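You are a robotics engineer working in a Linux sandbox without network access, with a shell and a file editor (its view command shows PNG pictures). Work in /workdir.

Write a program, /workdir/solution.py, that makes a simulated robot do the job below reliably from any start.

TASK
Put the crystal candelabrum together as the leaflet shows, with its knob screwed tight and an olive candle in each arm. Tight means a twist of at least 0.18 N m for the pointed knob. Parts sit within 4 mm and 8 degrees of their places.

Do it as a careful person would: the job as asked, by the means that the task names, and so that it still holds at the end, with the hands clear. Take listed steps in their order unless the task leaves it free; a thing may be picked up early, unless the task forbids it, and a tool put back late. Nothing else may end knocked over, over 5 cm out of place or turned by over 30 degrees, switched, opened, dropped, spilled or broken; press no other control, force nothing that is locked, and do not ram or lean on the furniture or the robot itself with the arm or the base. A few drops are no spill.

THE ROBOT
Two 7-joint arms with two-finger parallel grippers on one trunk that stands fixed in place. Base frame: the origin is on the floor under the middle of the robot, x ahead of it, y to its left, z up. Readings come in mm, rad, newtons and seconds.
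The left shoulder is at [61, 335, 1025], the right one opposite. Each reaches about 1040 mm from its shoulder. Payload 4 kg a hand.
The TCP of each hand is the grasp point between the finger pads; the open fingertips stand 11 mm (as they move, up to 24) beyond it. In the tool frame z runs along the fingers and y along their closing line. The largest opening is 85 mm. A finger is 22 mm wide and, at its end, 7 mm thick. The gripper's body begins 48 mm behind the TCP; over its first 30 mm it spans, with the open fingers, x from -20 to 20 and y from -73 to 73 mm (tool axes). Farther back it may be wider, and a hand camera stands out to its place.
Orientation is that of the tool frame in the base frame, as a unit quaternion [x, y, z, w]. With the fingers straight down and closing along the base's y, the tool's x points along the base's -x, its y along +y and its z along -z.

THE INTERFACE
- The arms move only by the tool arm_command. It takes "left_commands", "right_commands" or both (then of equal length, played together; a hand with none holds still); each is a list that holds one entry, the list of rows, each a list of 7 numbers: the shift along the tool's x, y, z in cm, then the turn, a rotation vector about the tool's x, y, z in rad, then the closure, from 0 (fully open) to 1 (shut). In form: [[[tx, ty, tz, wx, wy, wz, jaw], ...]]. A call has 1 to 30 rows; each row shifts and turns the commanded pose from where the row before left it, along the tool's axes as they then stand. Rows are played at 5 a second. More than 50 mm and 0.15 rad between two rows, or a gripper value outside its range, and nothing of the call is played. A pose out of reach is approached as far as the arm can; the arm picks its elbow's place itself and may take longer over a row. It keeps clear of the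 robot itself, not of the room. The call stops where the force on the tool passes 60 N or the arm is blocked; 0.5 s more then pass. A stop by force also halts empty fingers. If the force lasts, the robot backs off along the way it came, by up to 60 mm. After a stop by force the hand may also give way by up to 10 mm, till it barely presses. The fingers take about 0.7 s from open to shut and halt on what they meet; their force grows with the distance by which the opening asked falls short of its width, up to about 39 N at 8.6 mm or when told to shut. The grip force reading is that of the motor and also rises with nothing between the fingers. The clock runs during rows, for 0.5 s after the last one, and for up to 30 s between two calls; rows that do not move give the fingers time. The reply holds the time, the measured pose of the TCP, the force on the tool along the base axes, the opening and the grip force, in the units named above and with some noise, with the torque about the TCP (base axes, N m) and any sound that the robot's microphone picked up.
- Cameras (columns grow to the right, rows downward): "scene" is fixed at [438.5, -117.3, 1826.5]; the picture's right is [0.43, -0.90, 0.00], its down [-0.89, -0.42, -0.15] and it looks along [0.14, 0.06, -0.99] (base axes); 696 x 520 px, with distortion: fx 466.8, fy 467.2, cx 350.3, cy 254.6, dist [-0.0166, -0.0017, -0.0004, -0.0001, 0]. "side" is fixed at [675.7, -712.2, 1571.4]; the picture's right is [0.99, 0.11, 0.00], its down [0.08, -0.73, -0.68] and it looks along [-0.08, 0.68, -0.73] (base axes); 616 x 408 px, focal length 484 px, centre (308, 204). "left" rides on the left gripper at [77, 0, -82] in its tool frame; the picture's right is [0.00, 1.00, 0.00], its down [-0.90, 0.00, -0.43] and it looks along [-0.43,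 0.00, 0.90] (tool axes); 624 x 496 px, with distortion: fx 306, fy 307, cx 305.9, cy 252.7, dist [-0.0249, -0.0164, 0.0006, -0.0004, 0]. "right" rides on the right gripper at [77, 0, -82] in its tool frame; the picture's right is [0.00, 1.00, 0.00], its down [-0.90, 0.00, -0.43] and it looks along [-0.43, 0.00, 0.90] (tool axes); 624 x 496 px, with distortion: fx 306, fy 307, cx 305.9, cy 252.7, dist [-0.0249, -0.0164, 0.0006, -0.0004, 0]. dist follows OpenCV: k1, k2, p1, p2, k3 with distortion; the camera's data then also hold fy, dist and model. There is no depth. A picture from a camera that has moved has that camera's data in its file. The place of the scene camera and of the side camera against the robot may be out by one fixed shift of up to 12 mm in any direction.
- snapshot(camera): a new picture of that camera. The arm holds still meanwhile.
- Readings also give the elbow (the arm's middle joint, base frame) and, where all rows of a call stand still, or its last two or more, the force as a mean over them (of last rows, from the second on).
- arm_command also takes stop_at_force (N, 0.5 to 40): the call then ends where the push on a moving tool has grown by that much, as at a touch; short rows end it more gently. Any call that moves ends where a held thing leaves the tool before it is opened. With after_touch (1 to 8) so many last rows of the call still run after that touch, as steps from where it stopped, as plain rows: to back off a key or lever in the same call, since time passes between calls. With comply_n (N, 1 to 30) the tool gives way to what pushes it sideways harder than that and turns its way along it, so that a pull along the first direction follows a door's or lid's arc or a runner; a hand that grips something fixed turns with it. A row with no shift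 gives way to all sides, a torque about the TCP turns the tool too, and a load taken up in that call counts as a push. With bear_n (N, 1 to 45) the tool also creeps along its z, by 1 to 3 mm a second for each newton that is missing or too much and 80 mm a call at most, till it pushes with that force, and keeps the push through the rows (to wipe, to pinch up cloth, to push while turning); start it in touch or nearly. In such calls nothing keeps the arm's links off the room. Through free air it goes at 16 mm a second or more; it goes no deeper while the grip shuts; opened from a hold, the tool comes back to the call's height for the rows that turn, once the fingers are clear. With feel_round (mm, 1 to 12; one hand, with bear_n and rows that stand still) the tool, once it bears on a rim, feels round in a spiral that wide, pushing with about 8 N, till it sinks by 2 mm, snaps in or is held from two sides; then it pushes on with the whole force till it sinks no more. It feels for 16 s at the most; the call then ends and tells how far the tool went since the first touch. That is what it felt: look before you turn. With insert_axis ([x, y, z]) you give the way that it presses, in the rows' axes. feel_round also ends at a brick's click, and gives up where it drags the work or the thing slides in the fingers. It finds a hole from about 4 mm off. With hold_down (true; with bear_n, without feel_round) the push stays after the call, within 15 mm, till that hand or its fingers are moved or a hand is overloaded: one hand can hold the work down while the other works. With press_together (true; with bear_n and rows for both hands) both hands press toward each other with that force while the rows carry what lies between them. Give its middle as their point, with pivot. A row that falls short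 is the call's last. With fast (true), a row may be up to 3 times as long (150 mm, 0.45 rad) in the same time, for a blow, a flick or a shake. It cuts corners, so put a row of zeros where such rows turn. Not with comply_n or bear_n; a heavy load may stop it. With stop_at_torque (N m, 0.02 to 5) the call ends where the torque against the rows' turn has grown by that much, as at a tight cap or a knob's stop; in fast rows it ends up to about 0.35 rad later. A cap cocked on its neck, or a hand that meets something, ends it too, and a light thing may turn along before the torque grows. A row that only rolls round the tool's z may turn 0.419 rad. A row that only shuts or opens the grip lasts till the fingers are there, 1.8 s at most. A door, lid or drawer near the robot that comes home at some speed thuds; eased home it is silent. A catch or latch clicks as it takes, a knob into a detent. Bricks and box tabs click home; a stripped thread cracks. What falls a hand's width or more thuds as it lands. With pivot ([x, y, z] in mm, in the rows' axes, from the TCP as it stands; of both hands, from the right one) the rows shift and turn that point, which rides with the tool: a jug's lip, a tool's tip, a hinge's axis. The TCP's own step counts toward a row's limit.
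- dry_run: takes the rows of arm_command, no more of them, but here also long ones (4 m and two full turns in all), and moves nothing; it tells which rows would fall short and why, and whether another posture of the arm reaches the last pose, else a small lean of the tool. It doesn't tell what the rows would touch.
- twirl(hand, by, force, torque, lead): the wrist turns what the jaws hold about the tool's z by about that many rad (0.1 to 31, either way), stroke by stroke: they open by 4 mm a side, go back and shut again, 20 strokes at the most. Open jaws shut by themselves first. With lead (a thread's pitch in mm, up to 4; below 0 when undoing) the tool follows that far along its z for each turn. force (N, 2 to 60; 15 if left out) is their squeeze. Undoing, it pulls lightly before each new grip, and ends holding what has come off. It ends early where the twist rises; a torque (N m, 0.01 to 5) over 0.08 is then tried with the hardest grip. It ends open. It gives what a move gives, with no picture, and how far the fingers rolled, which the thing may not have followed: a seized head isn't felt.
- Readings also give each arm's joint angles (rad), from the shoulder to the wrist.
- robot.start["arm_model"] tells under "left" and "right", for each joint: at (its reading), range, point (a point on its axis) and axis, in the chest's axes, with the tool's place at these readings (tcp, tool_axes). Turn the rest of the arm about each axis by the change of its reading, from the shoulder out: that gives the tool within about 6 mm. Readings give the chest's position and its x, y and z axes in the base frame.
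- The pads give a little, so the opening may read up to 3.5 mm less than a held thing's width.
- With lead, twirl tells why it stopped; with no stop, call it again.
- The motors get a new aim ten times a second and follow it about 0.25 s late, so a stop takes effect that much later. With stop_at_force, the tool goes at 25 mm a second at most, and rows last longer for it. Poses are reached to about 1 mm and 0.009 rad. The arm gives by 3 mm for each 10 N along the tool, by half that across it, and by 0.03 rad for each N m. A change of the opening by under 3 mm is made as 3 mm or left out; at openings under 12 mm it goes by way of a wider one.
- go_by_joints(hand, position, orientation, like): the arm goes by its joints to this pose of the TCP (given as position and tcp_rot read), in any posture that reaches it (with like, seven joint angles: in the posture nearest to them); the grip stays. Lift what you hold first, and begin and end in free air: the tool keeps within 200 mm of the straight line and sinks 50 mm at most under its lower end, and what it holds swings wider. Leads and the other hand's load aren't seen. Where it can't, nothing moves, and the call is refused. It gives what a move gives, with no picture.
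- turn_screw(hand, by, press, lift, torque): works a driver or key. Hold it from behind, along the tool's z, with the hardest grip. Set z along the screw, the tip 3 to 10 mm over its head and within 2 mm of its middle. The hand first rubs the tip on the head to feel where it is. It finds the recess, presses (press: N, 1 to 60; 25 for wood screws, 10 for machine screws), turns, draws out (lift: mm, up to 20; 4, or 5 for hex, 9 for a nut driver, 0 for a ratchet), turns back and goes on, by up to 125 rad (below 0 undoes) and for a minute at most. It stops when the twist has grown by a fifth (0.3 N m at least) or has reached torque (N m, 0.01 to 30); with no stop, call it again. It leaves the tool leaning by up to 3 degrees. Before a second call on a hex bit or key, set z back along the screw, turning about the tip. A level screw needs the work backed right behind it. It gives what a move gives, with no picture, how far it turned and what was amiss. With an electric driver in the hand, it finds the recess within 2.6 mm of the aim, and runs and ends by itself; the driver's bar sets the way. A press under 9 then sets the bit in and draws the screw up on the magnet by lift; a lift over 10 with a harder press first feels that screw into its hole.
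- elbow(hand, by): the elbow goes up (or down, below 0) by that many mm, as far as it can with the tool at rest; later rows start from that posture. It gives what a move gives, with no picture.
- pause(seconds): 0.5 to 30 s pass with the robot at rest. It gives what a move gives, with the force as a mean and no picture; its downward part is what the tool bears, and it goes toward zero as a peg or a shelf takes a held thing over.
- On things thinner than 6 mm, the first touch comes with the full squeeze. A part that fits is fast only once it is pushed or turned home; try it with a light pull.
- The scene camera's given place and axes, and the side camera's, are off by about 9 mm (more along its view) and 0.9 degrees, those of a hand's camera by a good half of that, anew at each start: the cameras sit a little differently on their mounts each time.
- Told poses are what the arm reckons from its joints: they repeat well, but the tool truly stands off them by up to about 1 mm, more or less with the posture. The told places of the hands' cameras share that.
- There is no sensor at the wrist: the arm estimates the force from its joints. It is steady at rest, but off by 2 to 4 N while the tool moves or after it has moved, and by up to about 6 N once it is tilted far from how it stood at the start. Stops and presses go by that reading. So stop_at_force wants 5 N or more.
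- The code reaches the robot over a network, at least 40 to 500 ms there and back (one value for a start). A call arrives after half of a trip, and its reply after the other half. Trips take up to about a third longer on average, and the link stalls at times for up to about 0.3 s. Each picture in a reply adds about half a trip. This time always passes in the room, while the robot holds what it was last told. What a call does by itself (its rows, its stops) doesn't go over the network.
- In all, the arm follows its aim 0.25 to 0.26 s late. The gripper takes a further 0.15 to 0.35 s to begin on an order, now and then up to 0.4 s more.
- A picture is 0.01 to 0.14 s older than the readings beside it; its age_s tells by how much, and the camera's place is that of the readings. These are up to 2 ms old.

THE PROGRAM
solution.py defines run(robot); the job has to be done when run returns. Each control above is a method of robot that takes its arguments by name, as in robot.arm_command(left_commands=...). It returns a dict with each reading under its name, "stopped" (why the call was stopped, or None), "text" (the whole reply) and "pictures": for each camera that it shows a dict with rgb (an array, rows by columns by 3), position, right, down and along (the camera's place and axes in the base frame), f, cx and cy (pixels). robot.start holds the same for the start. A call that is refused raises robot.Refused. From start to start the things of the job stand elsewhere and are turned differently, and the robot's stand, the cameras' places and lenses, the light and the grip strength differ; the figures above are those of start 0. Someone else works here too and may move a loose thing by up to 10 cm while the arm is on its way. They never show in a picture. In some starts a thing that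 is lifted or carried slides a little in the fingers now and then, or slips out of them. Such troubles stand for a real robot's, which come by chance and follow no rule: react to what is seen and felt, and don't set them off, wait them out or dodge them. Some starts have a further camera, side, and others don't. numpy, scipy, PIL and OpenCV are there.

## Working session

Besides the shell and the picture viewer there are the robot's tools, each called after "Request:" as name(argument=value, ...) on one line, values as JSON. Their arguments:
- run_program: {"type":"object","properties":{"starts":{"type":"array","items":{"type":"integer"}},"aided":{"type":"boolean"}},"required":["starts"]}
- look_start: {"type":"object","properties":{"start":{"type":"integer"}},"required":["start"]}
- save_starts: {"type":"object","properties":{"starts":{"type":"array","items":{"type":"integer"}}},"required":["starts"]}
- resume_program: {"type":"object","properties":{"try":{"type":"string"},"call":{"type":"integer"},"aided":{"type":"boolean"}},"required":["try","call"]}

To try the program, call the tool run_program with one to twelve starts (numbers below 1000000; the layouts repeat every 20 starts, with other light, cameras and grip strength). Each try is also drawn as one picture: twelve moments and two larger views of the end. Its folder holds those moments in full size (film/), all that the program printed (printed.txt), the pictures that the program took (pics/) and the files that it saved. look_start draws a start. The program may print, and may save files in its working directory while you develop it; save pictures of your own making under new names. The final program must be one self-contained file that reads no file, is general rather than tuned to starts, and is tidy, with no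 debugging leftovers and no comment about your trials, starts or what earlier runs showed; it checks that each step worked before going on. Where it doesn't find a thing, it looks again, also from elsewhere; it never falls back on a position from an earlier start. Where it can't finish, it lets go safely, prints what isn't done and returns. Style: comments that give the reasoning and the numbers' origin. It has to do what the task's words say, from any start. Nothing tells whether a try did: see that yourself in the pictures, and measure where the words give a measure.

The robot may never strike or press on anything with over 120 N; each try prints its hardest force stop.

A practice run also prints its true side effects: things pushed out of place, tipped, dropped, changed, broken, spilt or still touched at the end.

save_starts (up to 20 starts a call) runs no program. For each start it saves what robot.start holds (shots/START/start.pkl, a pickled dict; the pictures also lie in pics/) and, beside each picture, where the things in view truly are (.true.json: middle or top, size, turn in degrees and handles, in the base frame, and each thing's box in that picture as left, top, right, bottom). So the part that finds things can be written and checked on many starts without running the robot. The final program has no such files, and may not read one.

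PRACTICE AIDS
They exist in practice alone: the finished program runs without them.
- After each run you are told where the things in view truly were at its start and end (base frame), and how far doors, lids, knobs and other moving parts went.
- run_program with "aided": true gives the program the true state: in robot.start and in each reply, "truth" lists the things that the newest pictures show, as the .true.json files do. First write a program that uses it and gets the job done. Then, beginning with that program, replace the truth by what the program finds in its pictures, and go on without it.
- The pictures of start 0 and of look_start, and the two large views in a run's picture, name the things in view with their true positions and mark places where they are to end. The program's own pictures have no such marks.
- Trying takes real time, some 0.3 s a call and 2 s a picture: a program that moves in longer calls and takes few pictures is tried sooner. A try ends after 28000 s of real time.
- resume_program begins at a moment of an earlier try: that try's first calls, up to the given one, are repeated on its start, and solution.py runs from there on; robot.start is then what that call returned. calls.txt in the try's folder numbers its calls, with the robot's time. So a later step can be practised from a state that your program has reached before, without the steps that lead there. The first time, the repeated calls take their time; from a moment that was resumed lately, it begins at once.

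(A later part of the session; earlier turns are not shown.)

Request:
run_program(starts=[80,81,82,83,84,85,86,87,88])

```text
start 80: the program crashed; ended at 1514 s after 861 calls; force stops 0; side effects: cb candle0 on the floor; picture: runs/026_start80/film.png
truly, at the start (base frame, mm): large crystal bead middle [670.0, 125.0, 771.0], turned -90.0 degrees; small crystal bead middle [660.0, -135.0, 763.0], turned -90.0 degrees; slotted hub middle [575.0, 125.0, 756.0], turned -90.0 degrees; candle arm middle [751.0, 266.0, 781.0], turned -90.0 degrees; candle arm middle [689.0, 266.0, 781.0], turned -90.0 degrees; candle arm middle [627.0, 266.0, 781.0], turned -90.0 degrees; candle arm middle [565.0, 266.0, 781.0], turned -90.0 degrees; crystal drip ring middle [710.0, -220.0, 750.0], turned -90.0 degrees; crystal drip ring middle [710.0, -315.0, 750.0], turned -90.0 degrees; crystal drip ring middle [792.0, -220.0, 750.0], turned -90.0 degrees; crystal drip ring middle [792.0, -315.0, 750.0], turned -90.0 degrees; olive candle middle [560.0, -230.0, 807.0], turned -90.0 degrees; olive candle middle [560.0, -310.0, 807.0], turned -90.0 degrees; olive candle middle [625.0, -230.0, 807.0], turned -90.0 degrees; olive candle middle [625.0, -310.0, 807.0], turned -90.0 degrees; pointed knob middle [575.0, -135.0, 763.0], turned -90.0 degrees
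truly, at the end (base frame, mm): large crystal bead middle [606.0, -10.0, 807.0], turned -90.0 degrees; small crystal bead middle [605.0, -10.0, 873.0], turned -90.0 degrees; slotted hub middle [605.0, -10.0, 844.0], turned -91.0 degrees; candle arm middle [605.0, -70.0, 869.0], turned -91.0 degrees; candle arm middle [606.0, 51.0, 869.0], turned 89.0 degrees; candle arm middle [545.0, -9.0, 869.0], turned 179.0 degrees; candle arm middle [666.0, -10.0, 869.0], turned -1.0 degrees; crystal drip ring middle [607.0, 80.0, 884.0], turned -89.0 degrees; crystal drip ring middle [695.0, -10.0, 884.0], turned -120.0 degrees; crystal drip ring middle [517.0, -9.0, 884.0], turned -92.0 degrees; crystal drip ring middle [604.0, -98.0, 884.0], turned -91.0 degrees; olive candle middle [236.0, -240.0, 12.0], turned -72.0 degrees; olive candle middle [697.0, -11.0, 945.0], turned -91.0 degrees; olive candle middle [604.0, -101.0, 945.0], turned -90.0 degrees; olive candle middle [607.0, 82.0, 945.0], turned -90.0 degrees; pointed knob middle [605.0, -10.0, 909.0], turned -126.0 degrees
arm: let go on purpose
arm: the fingers closed to 12.0 mm, which is not the arm
arm: the fingers closed to 12.4 mm, which is not the arm
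arm: the fingers closed to 12.0 mm, which is not the arm
arm: the fingers closed to 12.4 mm, which is not the arm
arm: the fingers closed to 0.0 mm, which is not the arm
arm: the fingers closed to 12.0 mm, which is not the arm
arm: the fingers closed to 0.0 mm, which is not the arm
arm: no arm could be taken as it lay
candle: let go on purpose
candle: no loose candle is to be seen
candle: no loose candle is to be seen
candle: no loose candle is to be seen
candle: no loose candle is to be seen
candle: no loose candle is to be seen
candle: no loose candle is to be seen
candle: no loose candle is to be seen
Traceback (most recent call last):
  File "solution.py", line 1726, in fill
    self.bring(slot)
    ~~~~~~~~~~^^^^^^
  File "solution.py", line 1666, in bring
    raise Mishap(f"no loose {slot.kind.name} is to be seen")
<run_path>.Mishap: no loose candle is to be seen

During handling of the above exception, another exception occurred:

Traceback (most recent call last):
  File "solution.py", line 1881, in run
    try: _run(Spy(robot))
         ~~~~^^^^^^^^^^^^
  File "solution.py", line 1766, in run
    job.build()
    ~~~~~~~~~^^
  File "solution.py", line 1760, in build
    self.fill_all([Slot(CANDLE, cup, pose((0, 0, CUP_FLOOR))) for cup in cups])
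    ~~~~~~~~~~~~~^^^^^^^^^^^^^^^^^^^^^^^^^^^^^^^^^^^^^^^^^^^^^^^^^^^^^^^^^^^^^^
  File "solution.py", line 1746, in fill_all
    return [self.fill(slot) for slot in slots]
            ~~~~~~~~~^^^^^^
  File "solution.py", line 1877, in fill
    return _fill(j, slot)
  File "solution.py", line 1739, in fill
    self.rescue()
    ~~~~~~~~~~~^^
  File "solution.py", line 1869, in rescue
    if ST['mis'] > ST.get('cap', 8): raise RuntimeError('too many mishaps')
                                     ^^^^^^^^^^^^^^^^^^^^^^^^^^^^^^^^^^^^^^
RuntimeError: too many mishaps

start 81: the program ran to its end; ended at 1033 s after 522 calls; force stops 0; side effects: none; picture: runs/026_start81/film.png
truly, at the start (base frame, mm): large crystal bead middle [670.0, 125.0, 771.0], turned -90.0 degrees; small crystal bead middle [660.0, -135.0, 763.0], turned -90.0 degrees; slotted hub middle [575.0, 125.0, 756.0], turned -90.0 degrees; candle arm middle [751.0, 266.0, 781.0], turned -90.0 degrees; candle arm middle [689.0, 266.0, 781.0], turned -90.0 degrees; candle arm middle [627.0, 266.0, 781.0], turned -90.0 degrees; candle arm middle [565.0, 266.0, 781.0], turned -90.0 degrees; crystal drip ring middle [710.0, -220.0, 750.0], turned -90.0 degrees; crystal drip ring middle [710.0, -315.0, 750.0], turned -90.0 degrees; crystal drip ring middle [792.0, -220.0, 750.0], turned -90.0 degrees; crystal drip ring middle [792.0, -315.0, 750.0], turned -90.0 degrees; olive candle middle [560.0, -230.0, 807.0], turned -90.0 degrees; olive candle middle [560.0, -310.0, 807.0], turned -90.0 degrees; olive candle middle [625.0, -230.0, 807.0], turned -90.0 degrees; olive candle middle [625.0, -310.0, 807.0], turned -90.0 degrees; pointed knob middle [575.0, -135.0, 763.0],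 turned -90.0 degrees
truly, at the end (base frame, mm): large crystal bead middle [606.0, -9.0, 807.0], turned -90.0 degrees; small crystal bead middle [606.0, -9.0, 873.0], turned -89.0 degrees; slotted hub middle [606.0, -10.0, 844.0], turned 0.0 degrees; candle arm middle [606.0, 51.0, 869.0], turned 90.0 degrees; candle arm middle [545.0, -10.0, 869.0], turned 180.0 degrees; candle arm middle [606.0, -71.0, 869.0], turned -90.0 degrees; candle arm middle [667.0, -10.0, 869.0], turned 0.0 degrees; crystal drip ring middle [607.0, 79.0, 884.0], turned -89.0 degrees; crystal drip ring middle [695.0, -10.0, 884.0], turned -91.0 degrees; crystal drip ring middle [607.0, -99.0, 884.0], turned -90.0 degrees; crystal drip ring middle [517.0, -9.0, 884.0], turned 179.0 degrees; olive candle middle [515.0, -9.0, 945.0], turned -90.0 degrees; olive candle middle [698.0, -10.0, 945.0], turned -16.0 degrees; olive candle middle [607.0, -101.0, 945.0], turned -90.0 degrees; olive candle middle [606.0, 81.0, 945.0], turned -90.0 degrees; pointed knob middle [606.0, -10.0, 909.0], turned -125.0 degrees
hub: the hub is not where it was
arm: let go on purpose
arm: the arm is not where it was
arm: no arm could be taken as it lay
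done: the candelabrum is together

start 82: the program ran to its end; ended at 1006 s after 469 calls; force stops 0; side effects: none; picture: runs/026_start82/film.png
truly, at the start (base frame, mm): large crystal bead middle [670.0, 125.0, 771.0], turned -90.0 degrees; small crystal bead middle [660.0, -135.0, 763.0], turned -90.0 degrees; slotted hub middle [575.0, 125.0, 756.0], turned -90.0 degrees; candle arm middle [751.0, 266.0, 781.0], turned -90.0 degrees; candle arm middle [689.0, 266.0, 781.0], turned -90.0 degrees; candle arm middle [627.0, 266.0, 781.0], turned -90.0 degrees; candle arm middle [565.0, 266.0, 781.0], turned -90.0 degrees; crystal drip ring middle [710.0, -220.0, 750.0], turned -90.0 degrees; crystal drip ring middle [710.0, -315.0, 750.0], turned -90.0 degrees; crystal drip ring middle [792.0, -220.0, 750.0], turned -90.0 degrees; crystal drip ring middle [792.0, -315.0, 750.0], turned -90.0 degrees; olive candle middle [560.0, -230.0, 807.0], turned -90.0 degrees; olive candle middle [560.0, -310.0, 807.0], turned -90.0 degrees; olive candle middle [625.0, -230.0, 807.0], turned -90.0 degrees; olive candle middle [625.0, -310.0, 807.0], turned -90.0 degrees; pointed knob middle [575.0, -135.0, 763.0], turned -90.0 degrees
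truly, at the end (base frame, mm): large crystal bead middle [606.0, -11.0, 807.0], turned -90.0 degrees; small crystal bead middle [605.0, -9.0, 873.0], turned -90.0 degrees; slotted hub middle [605.0, -9.0, 844.0], turned -90.0 degrees; candle arm middle [544.0, -9.0, 869.0], turned 180.0 degrees; candle arm middle [605.0, -70.0, 869.0], turned -90.0 degrees; candle arm middle [605.0, 51.0, 869.0], turned 90.0 degrees; candle arm middle [665.0, -9.0, 869.0], turned 0.0 degrees; crystal drip ring middle [605.0, 80.0, 884.0], turned -82.0 degrees; crystal drip ring middle [693.0, -9.0, 884.0], turned -121.0 degrees; crystal drip ring middle [516.0, -9.0, 884.0], turned -97.0 degrees; crystal drip ring middle [605.0, -98.0, 884.0], turned -90.0 degrees; olive candle middle [605.0, 82.0, 945.0], turned -93.0 degrees; olive candle middle [696.0, -9.0, 945.0], turned -91.0 degrees; olive candle middle [513.0, -9.0, 945.0], turned -90.0 degrees; olive candle middle [605.0, -101.0, 945.0], turned -90.0 degrees; pointed knob middle [605.0, -10.0, 909.0], turned -121.0 degrees
arm: let go on purpose
arm: no arm could be taken as it lay
ring: let go on purpose
done: the candelabrum is together

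start 83: the program ran to its end; ended at 1078 s after 478 calls; force stops 0; side effects: none; picture: runs/026_start83/film.png
truly, at the start (base frame, mm): large crystal bead middle [670.0, 125.0, 771.0], turned -90.0 degrees; small crystal bead middle [660.0, -135.0, 763.0], turned -90.0 degrees; slotted hub middle [575.0, 125.0, 756.0], turned -90.0 degrees; candle arm middle [751.0, 266.0, 781.0], turned -90.0 degrees; candle arm middle [689.0, 266.0, 781.0], turned -90.0 degrees; candle arm middle [627.0, 266.0, 781.0], turned -90.0 degrees; candle arm middle [565.0, 266.0, 781.0], turned -90.0 degrees; crystal drip ring middle [710.0, -220.0, 750.0], turned -90.0 degrees; crystal drip ring middle [710.0, -315.0, 750.0], turned -90.0 degrees; crystal drip ring middle [792.0, -220.0, 750.0], turned -90.0 degrees; crystal drip ring middle [792.0, -315.0, 750.0], turned -90.0 degrees; olive candle middle [560.0, -230.0, 807.0], turned -90.0 degrees; olive candle middle [560.0, -310.0, 807.0], turned -90.0 degrees; olive candle middle [625.0, -230.0, 807.0], turned -90.0 degrees; olive candle middle [625.0, -310.0, 807.0], turned -90.0 degrees; pointed knob middle [575.0, -135.0, 763.0], turned -90.0 degrees
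truly, at the end (base frame, mm): large crystal bead middle [606.0, -9.0, 807.0], turned -90.0 degrees; small crystal bead middle [605.0, -9.0, 873.0], turned 0.0 degrees; slotted hub middle [605.0, -9.0, 844.0], turned -91.0 degrees; candle arm middle [544.0, -8.0, 869.0], turned 179.0 degrees; candle arm middle [604.0, -70.0, 869.0], turned -91.0 degrees; candle arm middle [606.0, 52.0, 869.0], turned 89.0 degrees; candle arm middle [666.0, -9.0, 869.0], turned -1.0 degrees; crystal drip ring middle [605.0, -98.0, 884.0], turned -88.0 degrees; crystal drip ring middle [693.0, -10.0, 884.0], turned -30.0 degrees; crystal drip ring middle [515.0, -7.0, 884.0], turned -97.0 degrees; crystal drip ring middle [607.0, 80.0, 884.0], turned -98.0 degrees; olive candle middle [606.0, 82.0, 945.0], turned -91.0 degrees; olive candle middle [696.0, -10.0, 945.0], turned -92.0 degrees; olive candle middle [604.0, -100.0, 945.0], turned -90.0 degrees; olive candle middle [514.0, -7.0, 945.0], turned -90.0 degrees; pointed knob middle [605.0, -10.0, 909.0], turned -126.0 degrees
small bead: let go on purpose
small bead: no small bead could be taken as it lay
arm: let go on purpose
done: the candelabrum is together

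start 84: the program ran to its end; ended at 1152 s after 641 calls; force stops 0; side effects: none; picture: runs/026_start84/film.png
truly, at the start (base frame, mm): large crystal bead middle [670.0, 125.0, 771.0], turned -90.0 degrees; small crystal bead middle [660.0, -135.0, 763.0], turned -90.0 degrees; slotted hub middle [575.0, 125.0, 756.0], turned -90.0 degrees; candle arm middle [751.0, 266.0, 781.0], turned -90.0 degrees; candle arm middle [689.0, 266.0, 781.0], turned -90.0 degrees; candle arm middle [627.0, 266.0, 781.0], turned -90.0 degrees; candle arm middle [565.0, 266.0, 781.0], turned -90.0 degrees; crystal drip ring middle [710.0, -220.0, 750.0], turned -90.0 degrees; crystal drip ring middle [710.0, -315.0, 750.0], turned -90.0 degrees; crystal drip ring middle [792.0, -220.0, 750.0], turned -90.0 degrees; crystal drip ring middle [792.0, -315.0, 750.0], turned -90.0 degrees; olive candle middle [560.0, -230.0, 807.0], turned -90.0 degrees; olive candle middle [560.0, -310.0, 807.0], turned -90.0 degrees; olive candle middle [625.0, -230.0, 807.0], turned -90.0 degrees; olive candle middle [625.0, -310.0, 807.0], turned -90.0 degrees; pointed knob middle [575.0, -135.0, 763.0], turned -90.0 degrees
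truly, at the end (base frame, mm): large crystal bead middle [606.0, -11.0, 807.0], turned -90.0 degrees; small crystal bead middle [607.0, -10.0, 873.0], turned -89.0 degrees; slotted hub middle [607.0, -10.0, 844.0], turned -90.0 degrees; candle arm middle [607.0, 51.0, 869.0], turned 90.0 degrees; candle arm middle [606.0, -70.0, 869.0], turned -90.0 degrees; candle arm middle [546.0, -9.0, 869.0], turned 179.0 degrees; candle arm middle [667.0, -10.0, 869.0], turned 0.0 degrees; crystal drip ring middle [696.0, -10.0, 884.0], turned -91.0 degrees; crystal drip ring middle [608.0, 80.0, 884.0], turned -89.0 degrees; crystal drip ring middle [519.0, -9.0, 884.0], turned -90.0 degrees; crystal drip ring middle [606.0, -98.0, 884.0], turned -91.0 degrees; olive candle middle [606.0, -101.0, 945.0], turned -90.0 degrees; olive candle middle [515.0, -8.0, 945.0], turned -89.0 degrees; olive candle middle [698.0, -10.0, 945.0], turned -76.0 degrees; olive candle middle [608.0, 82.0, 945.0], turned -90.0 degrees; pointed knob middle [606.0, -10.0, 909.0], turned -124.0 degrees
hub: let go on purpose
arm: let go on purpose
arm: the fingers closed to 11.9 mm, which is not the arm
arm: stopped in row 5 (left hand): the held thing left the tool; the commanded pose is now the measured one
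arm: no arm could be taken as it lay
arm: stopped in row 4 (left hand): the held thing left the tool; the commanded pose is now the measured one
arm: no arm could be taken as it lay
done: the candelabrum is together

start 85: the program ran to its end; ended at 1011 s after 475 calls; force stops 0; side effects: none; picture: runs/026_start85/film.png
truly, at the start (base frame, mm): large crystal bead middle [670.0, 125.0, 771.0], turned -90.0 degrees; small crystal bead middle [660.0, -135.0, 763.0], turned -90.0 degrees; slotted hub middle [575.0, 125.0, 756.0], turned -90.0 degrees; candle arm middle [751.0, 266.0, 781.0], turned -90.0 degrees; candle arm middle [689.0, 266.0, 781.0], turned -90.0 degrees; candle arm middle [627.0, 266.0, 781.0], turned -90.0 degrees; candle arm middle [565.0, 266.0, 781.0], turned -90.0 degrees; crystal drip ring middle [710.0, -220.0, 750.0], turned -90.0 degrees; crystal drip ring middle [710.0, -315.0, 750.0], turned -90.0 degrees; crystal drip ring middle [792.0, -220.0, 750.0], turned -90.0 degrees; crystal drip ring middle [792.0, -315.0, 750.0], turned -90.0 degrees; olive candle middle [560.0, -230.0, 807.0], turned -90.0 degrees; olive candle middle [560.0, -310.0, 807.0], turned -90.0 degrees; olive candle middle [625.0, -230.0, 807.0], turned -90.0 degrees; olive candle middle [625.0, -310.0, 807.0], turned -90.0 degrees; pointed knob middle [575.0, -135.0, 763.0], turned -90.0 degrees
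truly, at the end (base frame, mm): large crystal bead middle [606.0, -9.0, 807.0], turned -91.0 degrees; small crystal bead middle [605.0, -9.0, 873.0], turned -91.0 degrees; slotted hub middle [605.0, -9.0, 844.0], turned -91.0 degrees; candle arm middle [545.0, -8.0, 869.0], turned 179.0 degrees; candle arm middle [605.0, -70.0, 869.0], turned -91.0 degrees; candle arm middle [606.0, 51.0, 869.0], turned 89.0 degrees; candle arm middle [666.0, -10.0, 869.0], turned -1.0 degrees; crystal drip ring middle [606.0, 79.0, 884.0], turned -88.0 degrees; crystal drip ring middle [695.0, -11.0, 884.0], turned -120.0 degrees; crystal drip ring middle [516.0, -7.0, 884.0], turned -84.0 degrees; crystal drip ring middle [605.0, -99.0, 884.0], turned -90.0 degrees; olive candle middle [697.0, -10.0, 945.0], turned -76.0 degrees; olive candle middle [514.0, -8.0, 945.0], turned -91.0 degrees; olive candle middle [605.0, -100.0, 945.0], turned -93.0 degrees; olive candle middle [606.0, 82.0, 945.0], turned -90.0 degrees; pointed knob middle [605.0, -10.0, 909.0], turned -139.0 degrees
knob: let go on purpose
arm: let go on purpose
arm: no arm could be taken as it lay
done: the candelabrum is together

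start 86: the program ran to its end; ended at 997 s after 473 calls; force stops 0; side effects: none; picture: runs/026_start86/film.png
truly, at the start (base frame, mm): large crystal bead middle [670.0, 125.0, 771.0], turned -90.0 degrees; small crystal bead middle [660.0, -135.0, 763.0], turned -90.0 degrees; slotted hub middle [575.0, 125.0, 756.0], turned -90.0 degrees; candle arm middle [751.0, 266.0, 781.0], turned -90.0 degrees; candle arm middle [689.0, 266.0, 781.0], turned -90.0 degrees; candle arm middle [627.0, 266.0, 781.0], turned -90.0 degrees; candle arm middle [565.0, 266.0, 781.0], turned -90.0 degrees; crystal drip ring middle [710.0, -220.0, 750.0], turned -90.0 degrees; crystal drip ring middle [710.0, -315.0, 750.0], turned -90.0 degrees; crystal drip ring middle [792.0, -220.0, 750.0], turned -90.0 degrees; crystal drip ring middle [792.0, -315.0, 750.0], turned -90.0 degrees; olive candle middle [560.0, -230.0, 807.0], turned -90.0 degrees; olive candle middle [560.0, -310.0, 807.0], turned -90.0 degrees; olive candle middle [625.0, -230.0, 807.0], turned -90.0 degrees; olive candle middle [625.0, -310.0, 807.0], turned -90.0 degrees; pointed knob middle [575.0, -135.0, 763.0], turned -90.0 degrees
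truly, at the end (base frame, mm): large crystal bead middle [606.0, -10.0, 807.0], turned -90.0 degrees; small crystal bead middle [606.0, -10.0, 873.0], turned -46.0 degrees; slotted hub middle [606.0, -11.0, 844.0], turned -92.0 degrees; candle arm middle [604.0, -71.0, 869.0], turned -92.0 degrees; candle arm middle [608.0, 50.0, 869.0], turned 88.0 degrees; candle arm middle [545.0, -8.0, 869.0], turned 178.0 degrees; candle arm middle [667.0, -13.0, 869.0], turned -2.0 degrees; crystal drip ring middle [609.0, 79.0, 884.0], turned -86.0 degrees; crystal drip ring middle [695.0, -13.0, 884.0], turned -94.0 degrees; crystal drip ring middle [604.0, -100.0, 884.0], turned -91.0 degrees; crystal drip ring middle [517.0, -7.0, 884.0], turned -97.0 degrees; olive candle middle [604.0, -102.0, 945.0], turned -92.0 degrees; olive candle middle [697.0, -14.0, 945.0], turned -93.0 degrees; olive candle middle [515.0, -7.0, 945.0], turned -91.0 degrees; olive candle middle [610.0, 81.0, 945.0], turned -92.0 degrees; pointed knob middle [606.0, -10.0, 909.0], turned -125.0 degrees
large bead: let go on purpose
arm: let go on purpose
arm: no arm could be taken as it lay
done: the candelabrum is together

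start 87: the program ran to its end; ended at 928 s after 434 calls; force stops 0; side effects: none; picture: runs/026_start87/film.png
truly, at the start (base frame, mm): large crystal bead middle [670.0, 125.0, 771.0], turned -90.0 degrees; small crystal bead middle [660.0, -135.0, 763.0], turned -90.0 degrees; slotted hub middle [575.0, 125.0, 756.0], turned -90.0 degrees; candle arm middle [751.0, 266.0, 781.0], turned -90.0 degrees; candle arm middle [689.0, 266.0, 781.0], turned -90.0 degrees; candle arm middle [627.0, 266.0, 781.0], turned -90.0 degrees; candle arm middle [565.0, 266.0, 781.0], turned -90.0 degrees; crystal drip ring middle [710.0, -220.0, 750.0], turned -90.0 degrees; crystal drip ring middle [710.0, -315.0, 750.0], turned -90.0 degrees; crystal drip ring middle [792.0, -220.0, 750.0], turned -90.0 degrees; crystal drip ring middle [792.0, -315.0, 750.0], turned -90.0 degrees; olive candle middle [560.0, -230.0, 807.0], turned -90.0 degrees; olive candle middle [560.0, -310.0, 807.0], turned -90.0 degrees; olive candle middle [625.0, -230.0, 807.0], turned -90.0 degrees; olive candle middle [625.0, -310.0, 807.0], turned -90.0 degrees; pointed knob middle [575.0, -135.0, 763.0], turned -90.0 degrees
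truly, at the end (base frame, mm): large crystal bead middle [605.0, -10.0, 807.0], turned -90.0 degrees; small crystal bead middle [605.0, -10.0, 873.0], turned -105.0 degrees; slotted hub middle [605.0, -10.0, 844.0], turned -90.0 degrees; candle arm middle [605.0, 51.0, 869.0], turned 90.0 degrees; candle arm middle [544.0, -10.0, 869.0], turned -180.0 degrees; candle arm middle [605.0, -71.0, 869.0], turned -90.0 degrees; candle arm middle [665.0, -10.0, 869.0], turned 0.0 degrees; crystal drip ring middle [516.0, -9.0, 884.0], turned -91.0 degrees; crystal drip ring middle [605.0, -99.0, 884.0], turned -91.0 degrees; crystal drip ring middle [604.0, 79.0, 884.0], turned -90.0 degrees; crystal drip ring middle [693.0, -11.0, 884.0], turned -52.0 degrees; olive candle middle [605.0, -101.0, 945.0], turned -108.0 degrees; olive candle middle [696.0, -10.0, 945.0], turned -92.0 degrees; olive candle middle [513.0, -9.0, 945.0], turned -91.0 degrees; olive candle middle [605.0, 82.0, 945.0], turned -90.0 degrees; pointed knob middle [605.0, -10.0, 909.0], turned -113.0 degrees
arm: let go on purpose
candle: let go on purpose
done: the candelabrum is together

start 88: the program ran to its end; ended at 1013 s after 513 calls; force stops 0; side effects: none; picture: runs/026_start88/film.png
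truly, at the start (base frame, mm): large crystal bead middle [670.0, 125.0, 771.0], turned -90.0 degrees; small crystal bead middle [660.0, -135.0, 763.0], turned -90.0 degrees; slotted hub middle [575.0, 125.0, 756.0], turned -90.0 degrees; candle arm middle [751.0, 266.0, 781.0], turned -90.0 degrees; candle arm middle [689.0, 266.0, 781.0], turned -90.0 degrees; candle arm middle [627.0, 266.0, 781.0], turned -90.0 degrees; candle arm middle [565.0, 266.0, 781.0], turned -90.0 degrees; crystal drip ring middle [710.0, -220.0, 750.0], turned -90.0 degrees; crystal drip ring middle [710.0, -315.0, 750.0], turned -90.0 degrees; crystal drip ring middle [792.0, -220.0, 750.0], turned -90.0 degrees; crystal drip ring middle [792.0, -315.0, 750.0], turned -90.0 degrees; olive candle middle [560.0, -230.0, 807.0], turned -90.0 degrees; olive candle middle [560.0, -310.0, 807.0], turned -90.0 degrees; olive candle middle [625.0, -230.0, 807.0], turned -90.0 degrees; olive candle middle [625.0, -310.0, 807.0], turned -90.0 degrees; pointed knob middle [575.0, -135.0, 763.0], turned -90.0 degrees
truly, at the end (base frame, mm): large crystal bead middle [605.0, -11.0, 807.0], turned -90.0 degrees; small crystal bead middle [605.0, -10.0, 873.0], turned -89.0 degrees; slotted hub middle [606.0, -10.0, 844.0], turned -90.0 degrees; candle arm middle [606.0, 51.0, 869.0], turned 90.0 degrees; candle arm middle [606.0, -70.0, 869.0], turned -90.0 degrees; candle arm middle [545.0, -9.0, 869.0], turned 180.0 degrees; candle arm middle [666.0, -10.0, 869.0], turned 0.0 degrees; crystal drip ring middle [606.0, 80.0, 884.0], turned -87.0 degrees; crystal drip ring middle [695.0, -11.0, 884.0], turned -123.0 degrees; crystal drip ring middle [517.0, -9.0, 884.0], turned -92.0 degrees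; crystal drip ring middle [606.0, -98.0, 884.0], turned -61.0 degrees; olive candle middle [606.0, 82.0, 945.0], turned -44.0 degrees; olive candle middle [606.0, -101.0, 945.0], turned -90.0 degrees; olive candle middle [514.0, -9.0, 945.0], turned -105.0 degrees; olive candle middle [697.0, -10.0, 945.0], turned -165.0 degrees; pointed knob middle [605.0, -10.0, 909.0], turned -125.0 degrees
hub: stopped in row 5 (left hand): the held thing left the tool; the commanded pose is now the measured one
arm: let go on purpose
arm: no arm could be taken as it lay
candle: let go on purpose
done: the candelabrum is together
```

```bash
cd /workdir; ls; ls runs | tail -20; wc -l src/*.py
```

```text
log.txt
my
pics
runs
shots
solution.py
src
start0
024_start69
024_start70
024_start71
025_start72
025_start73
025_start74
025_start75
025_start76
025_start77
025_start78
025_start79
026_start80
026_start81
026_start82
026_start83
026_start84
026_start85
026_start86
026_start87
026_start88
  402 src/a_core.py
  108 src/b_parts.py
  159 src/c_hand.py
  337 src/d_find.py
  133 src/e_plan.py
  183 src/f_bench.py
  452 src/g_job.py
 1774 total
```

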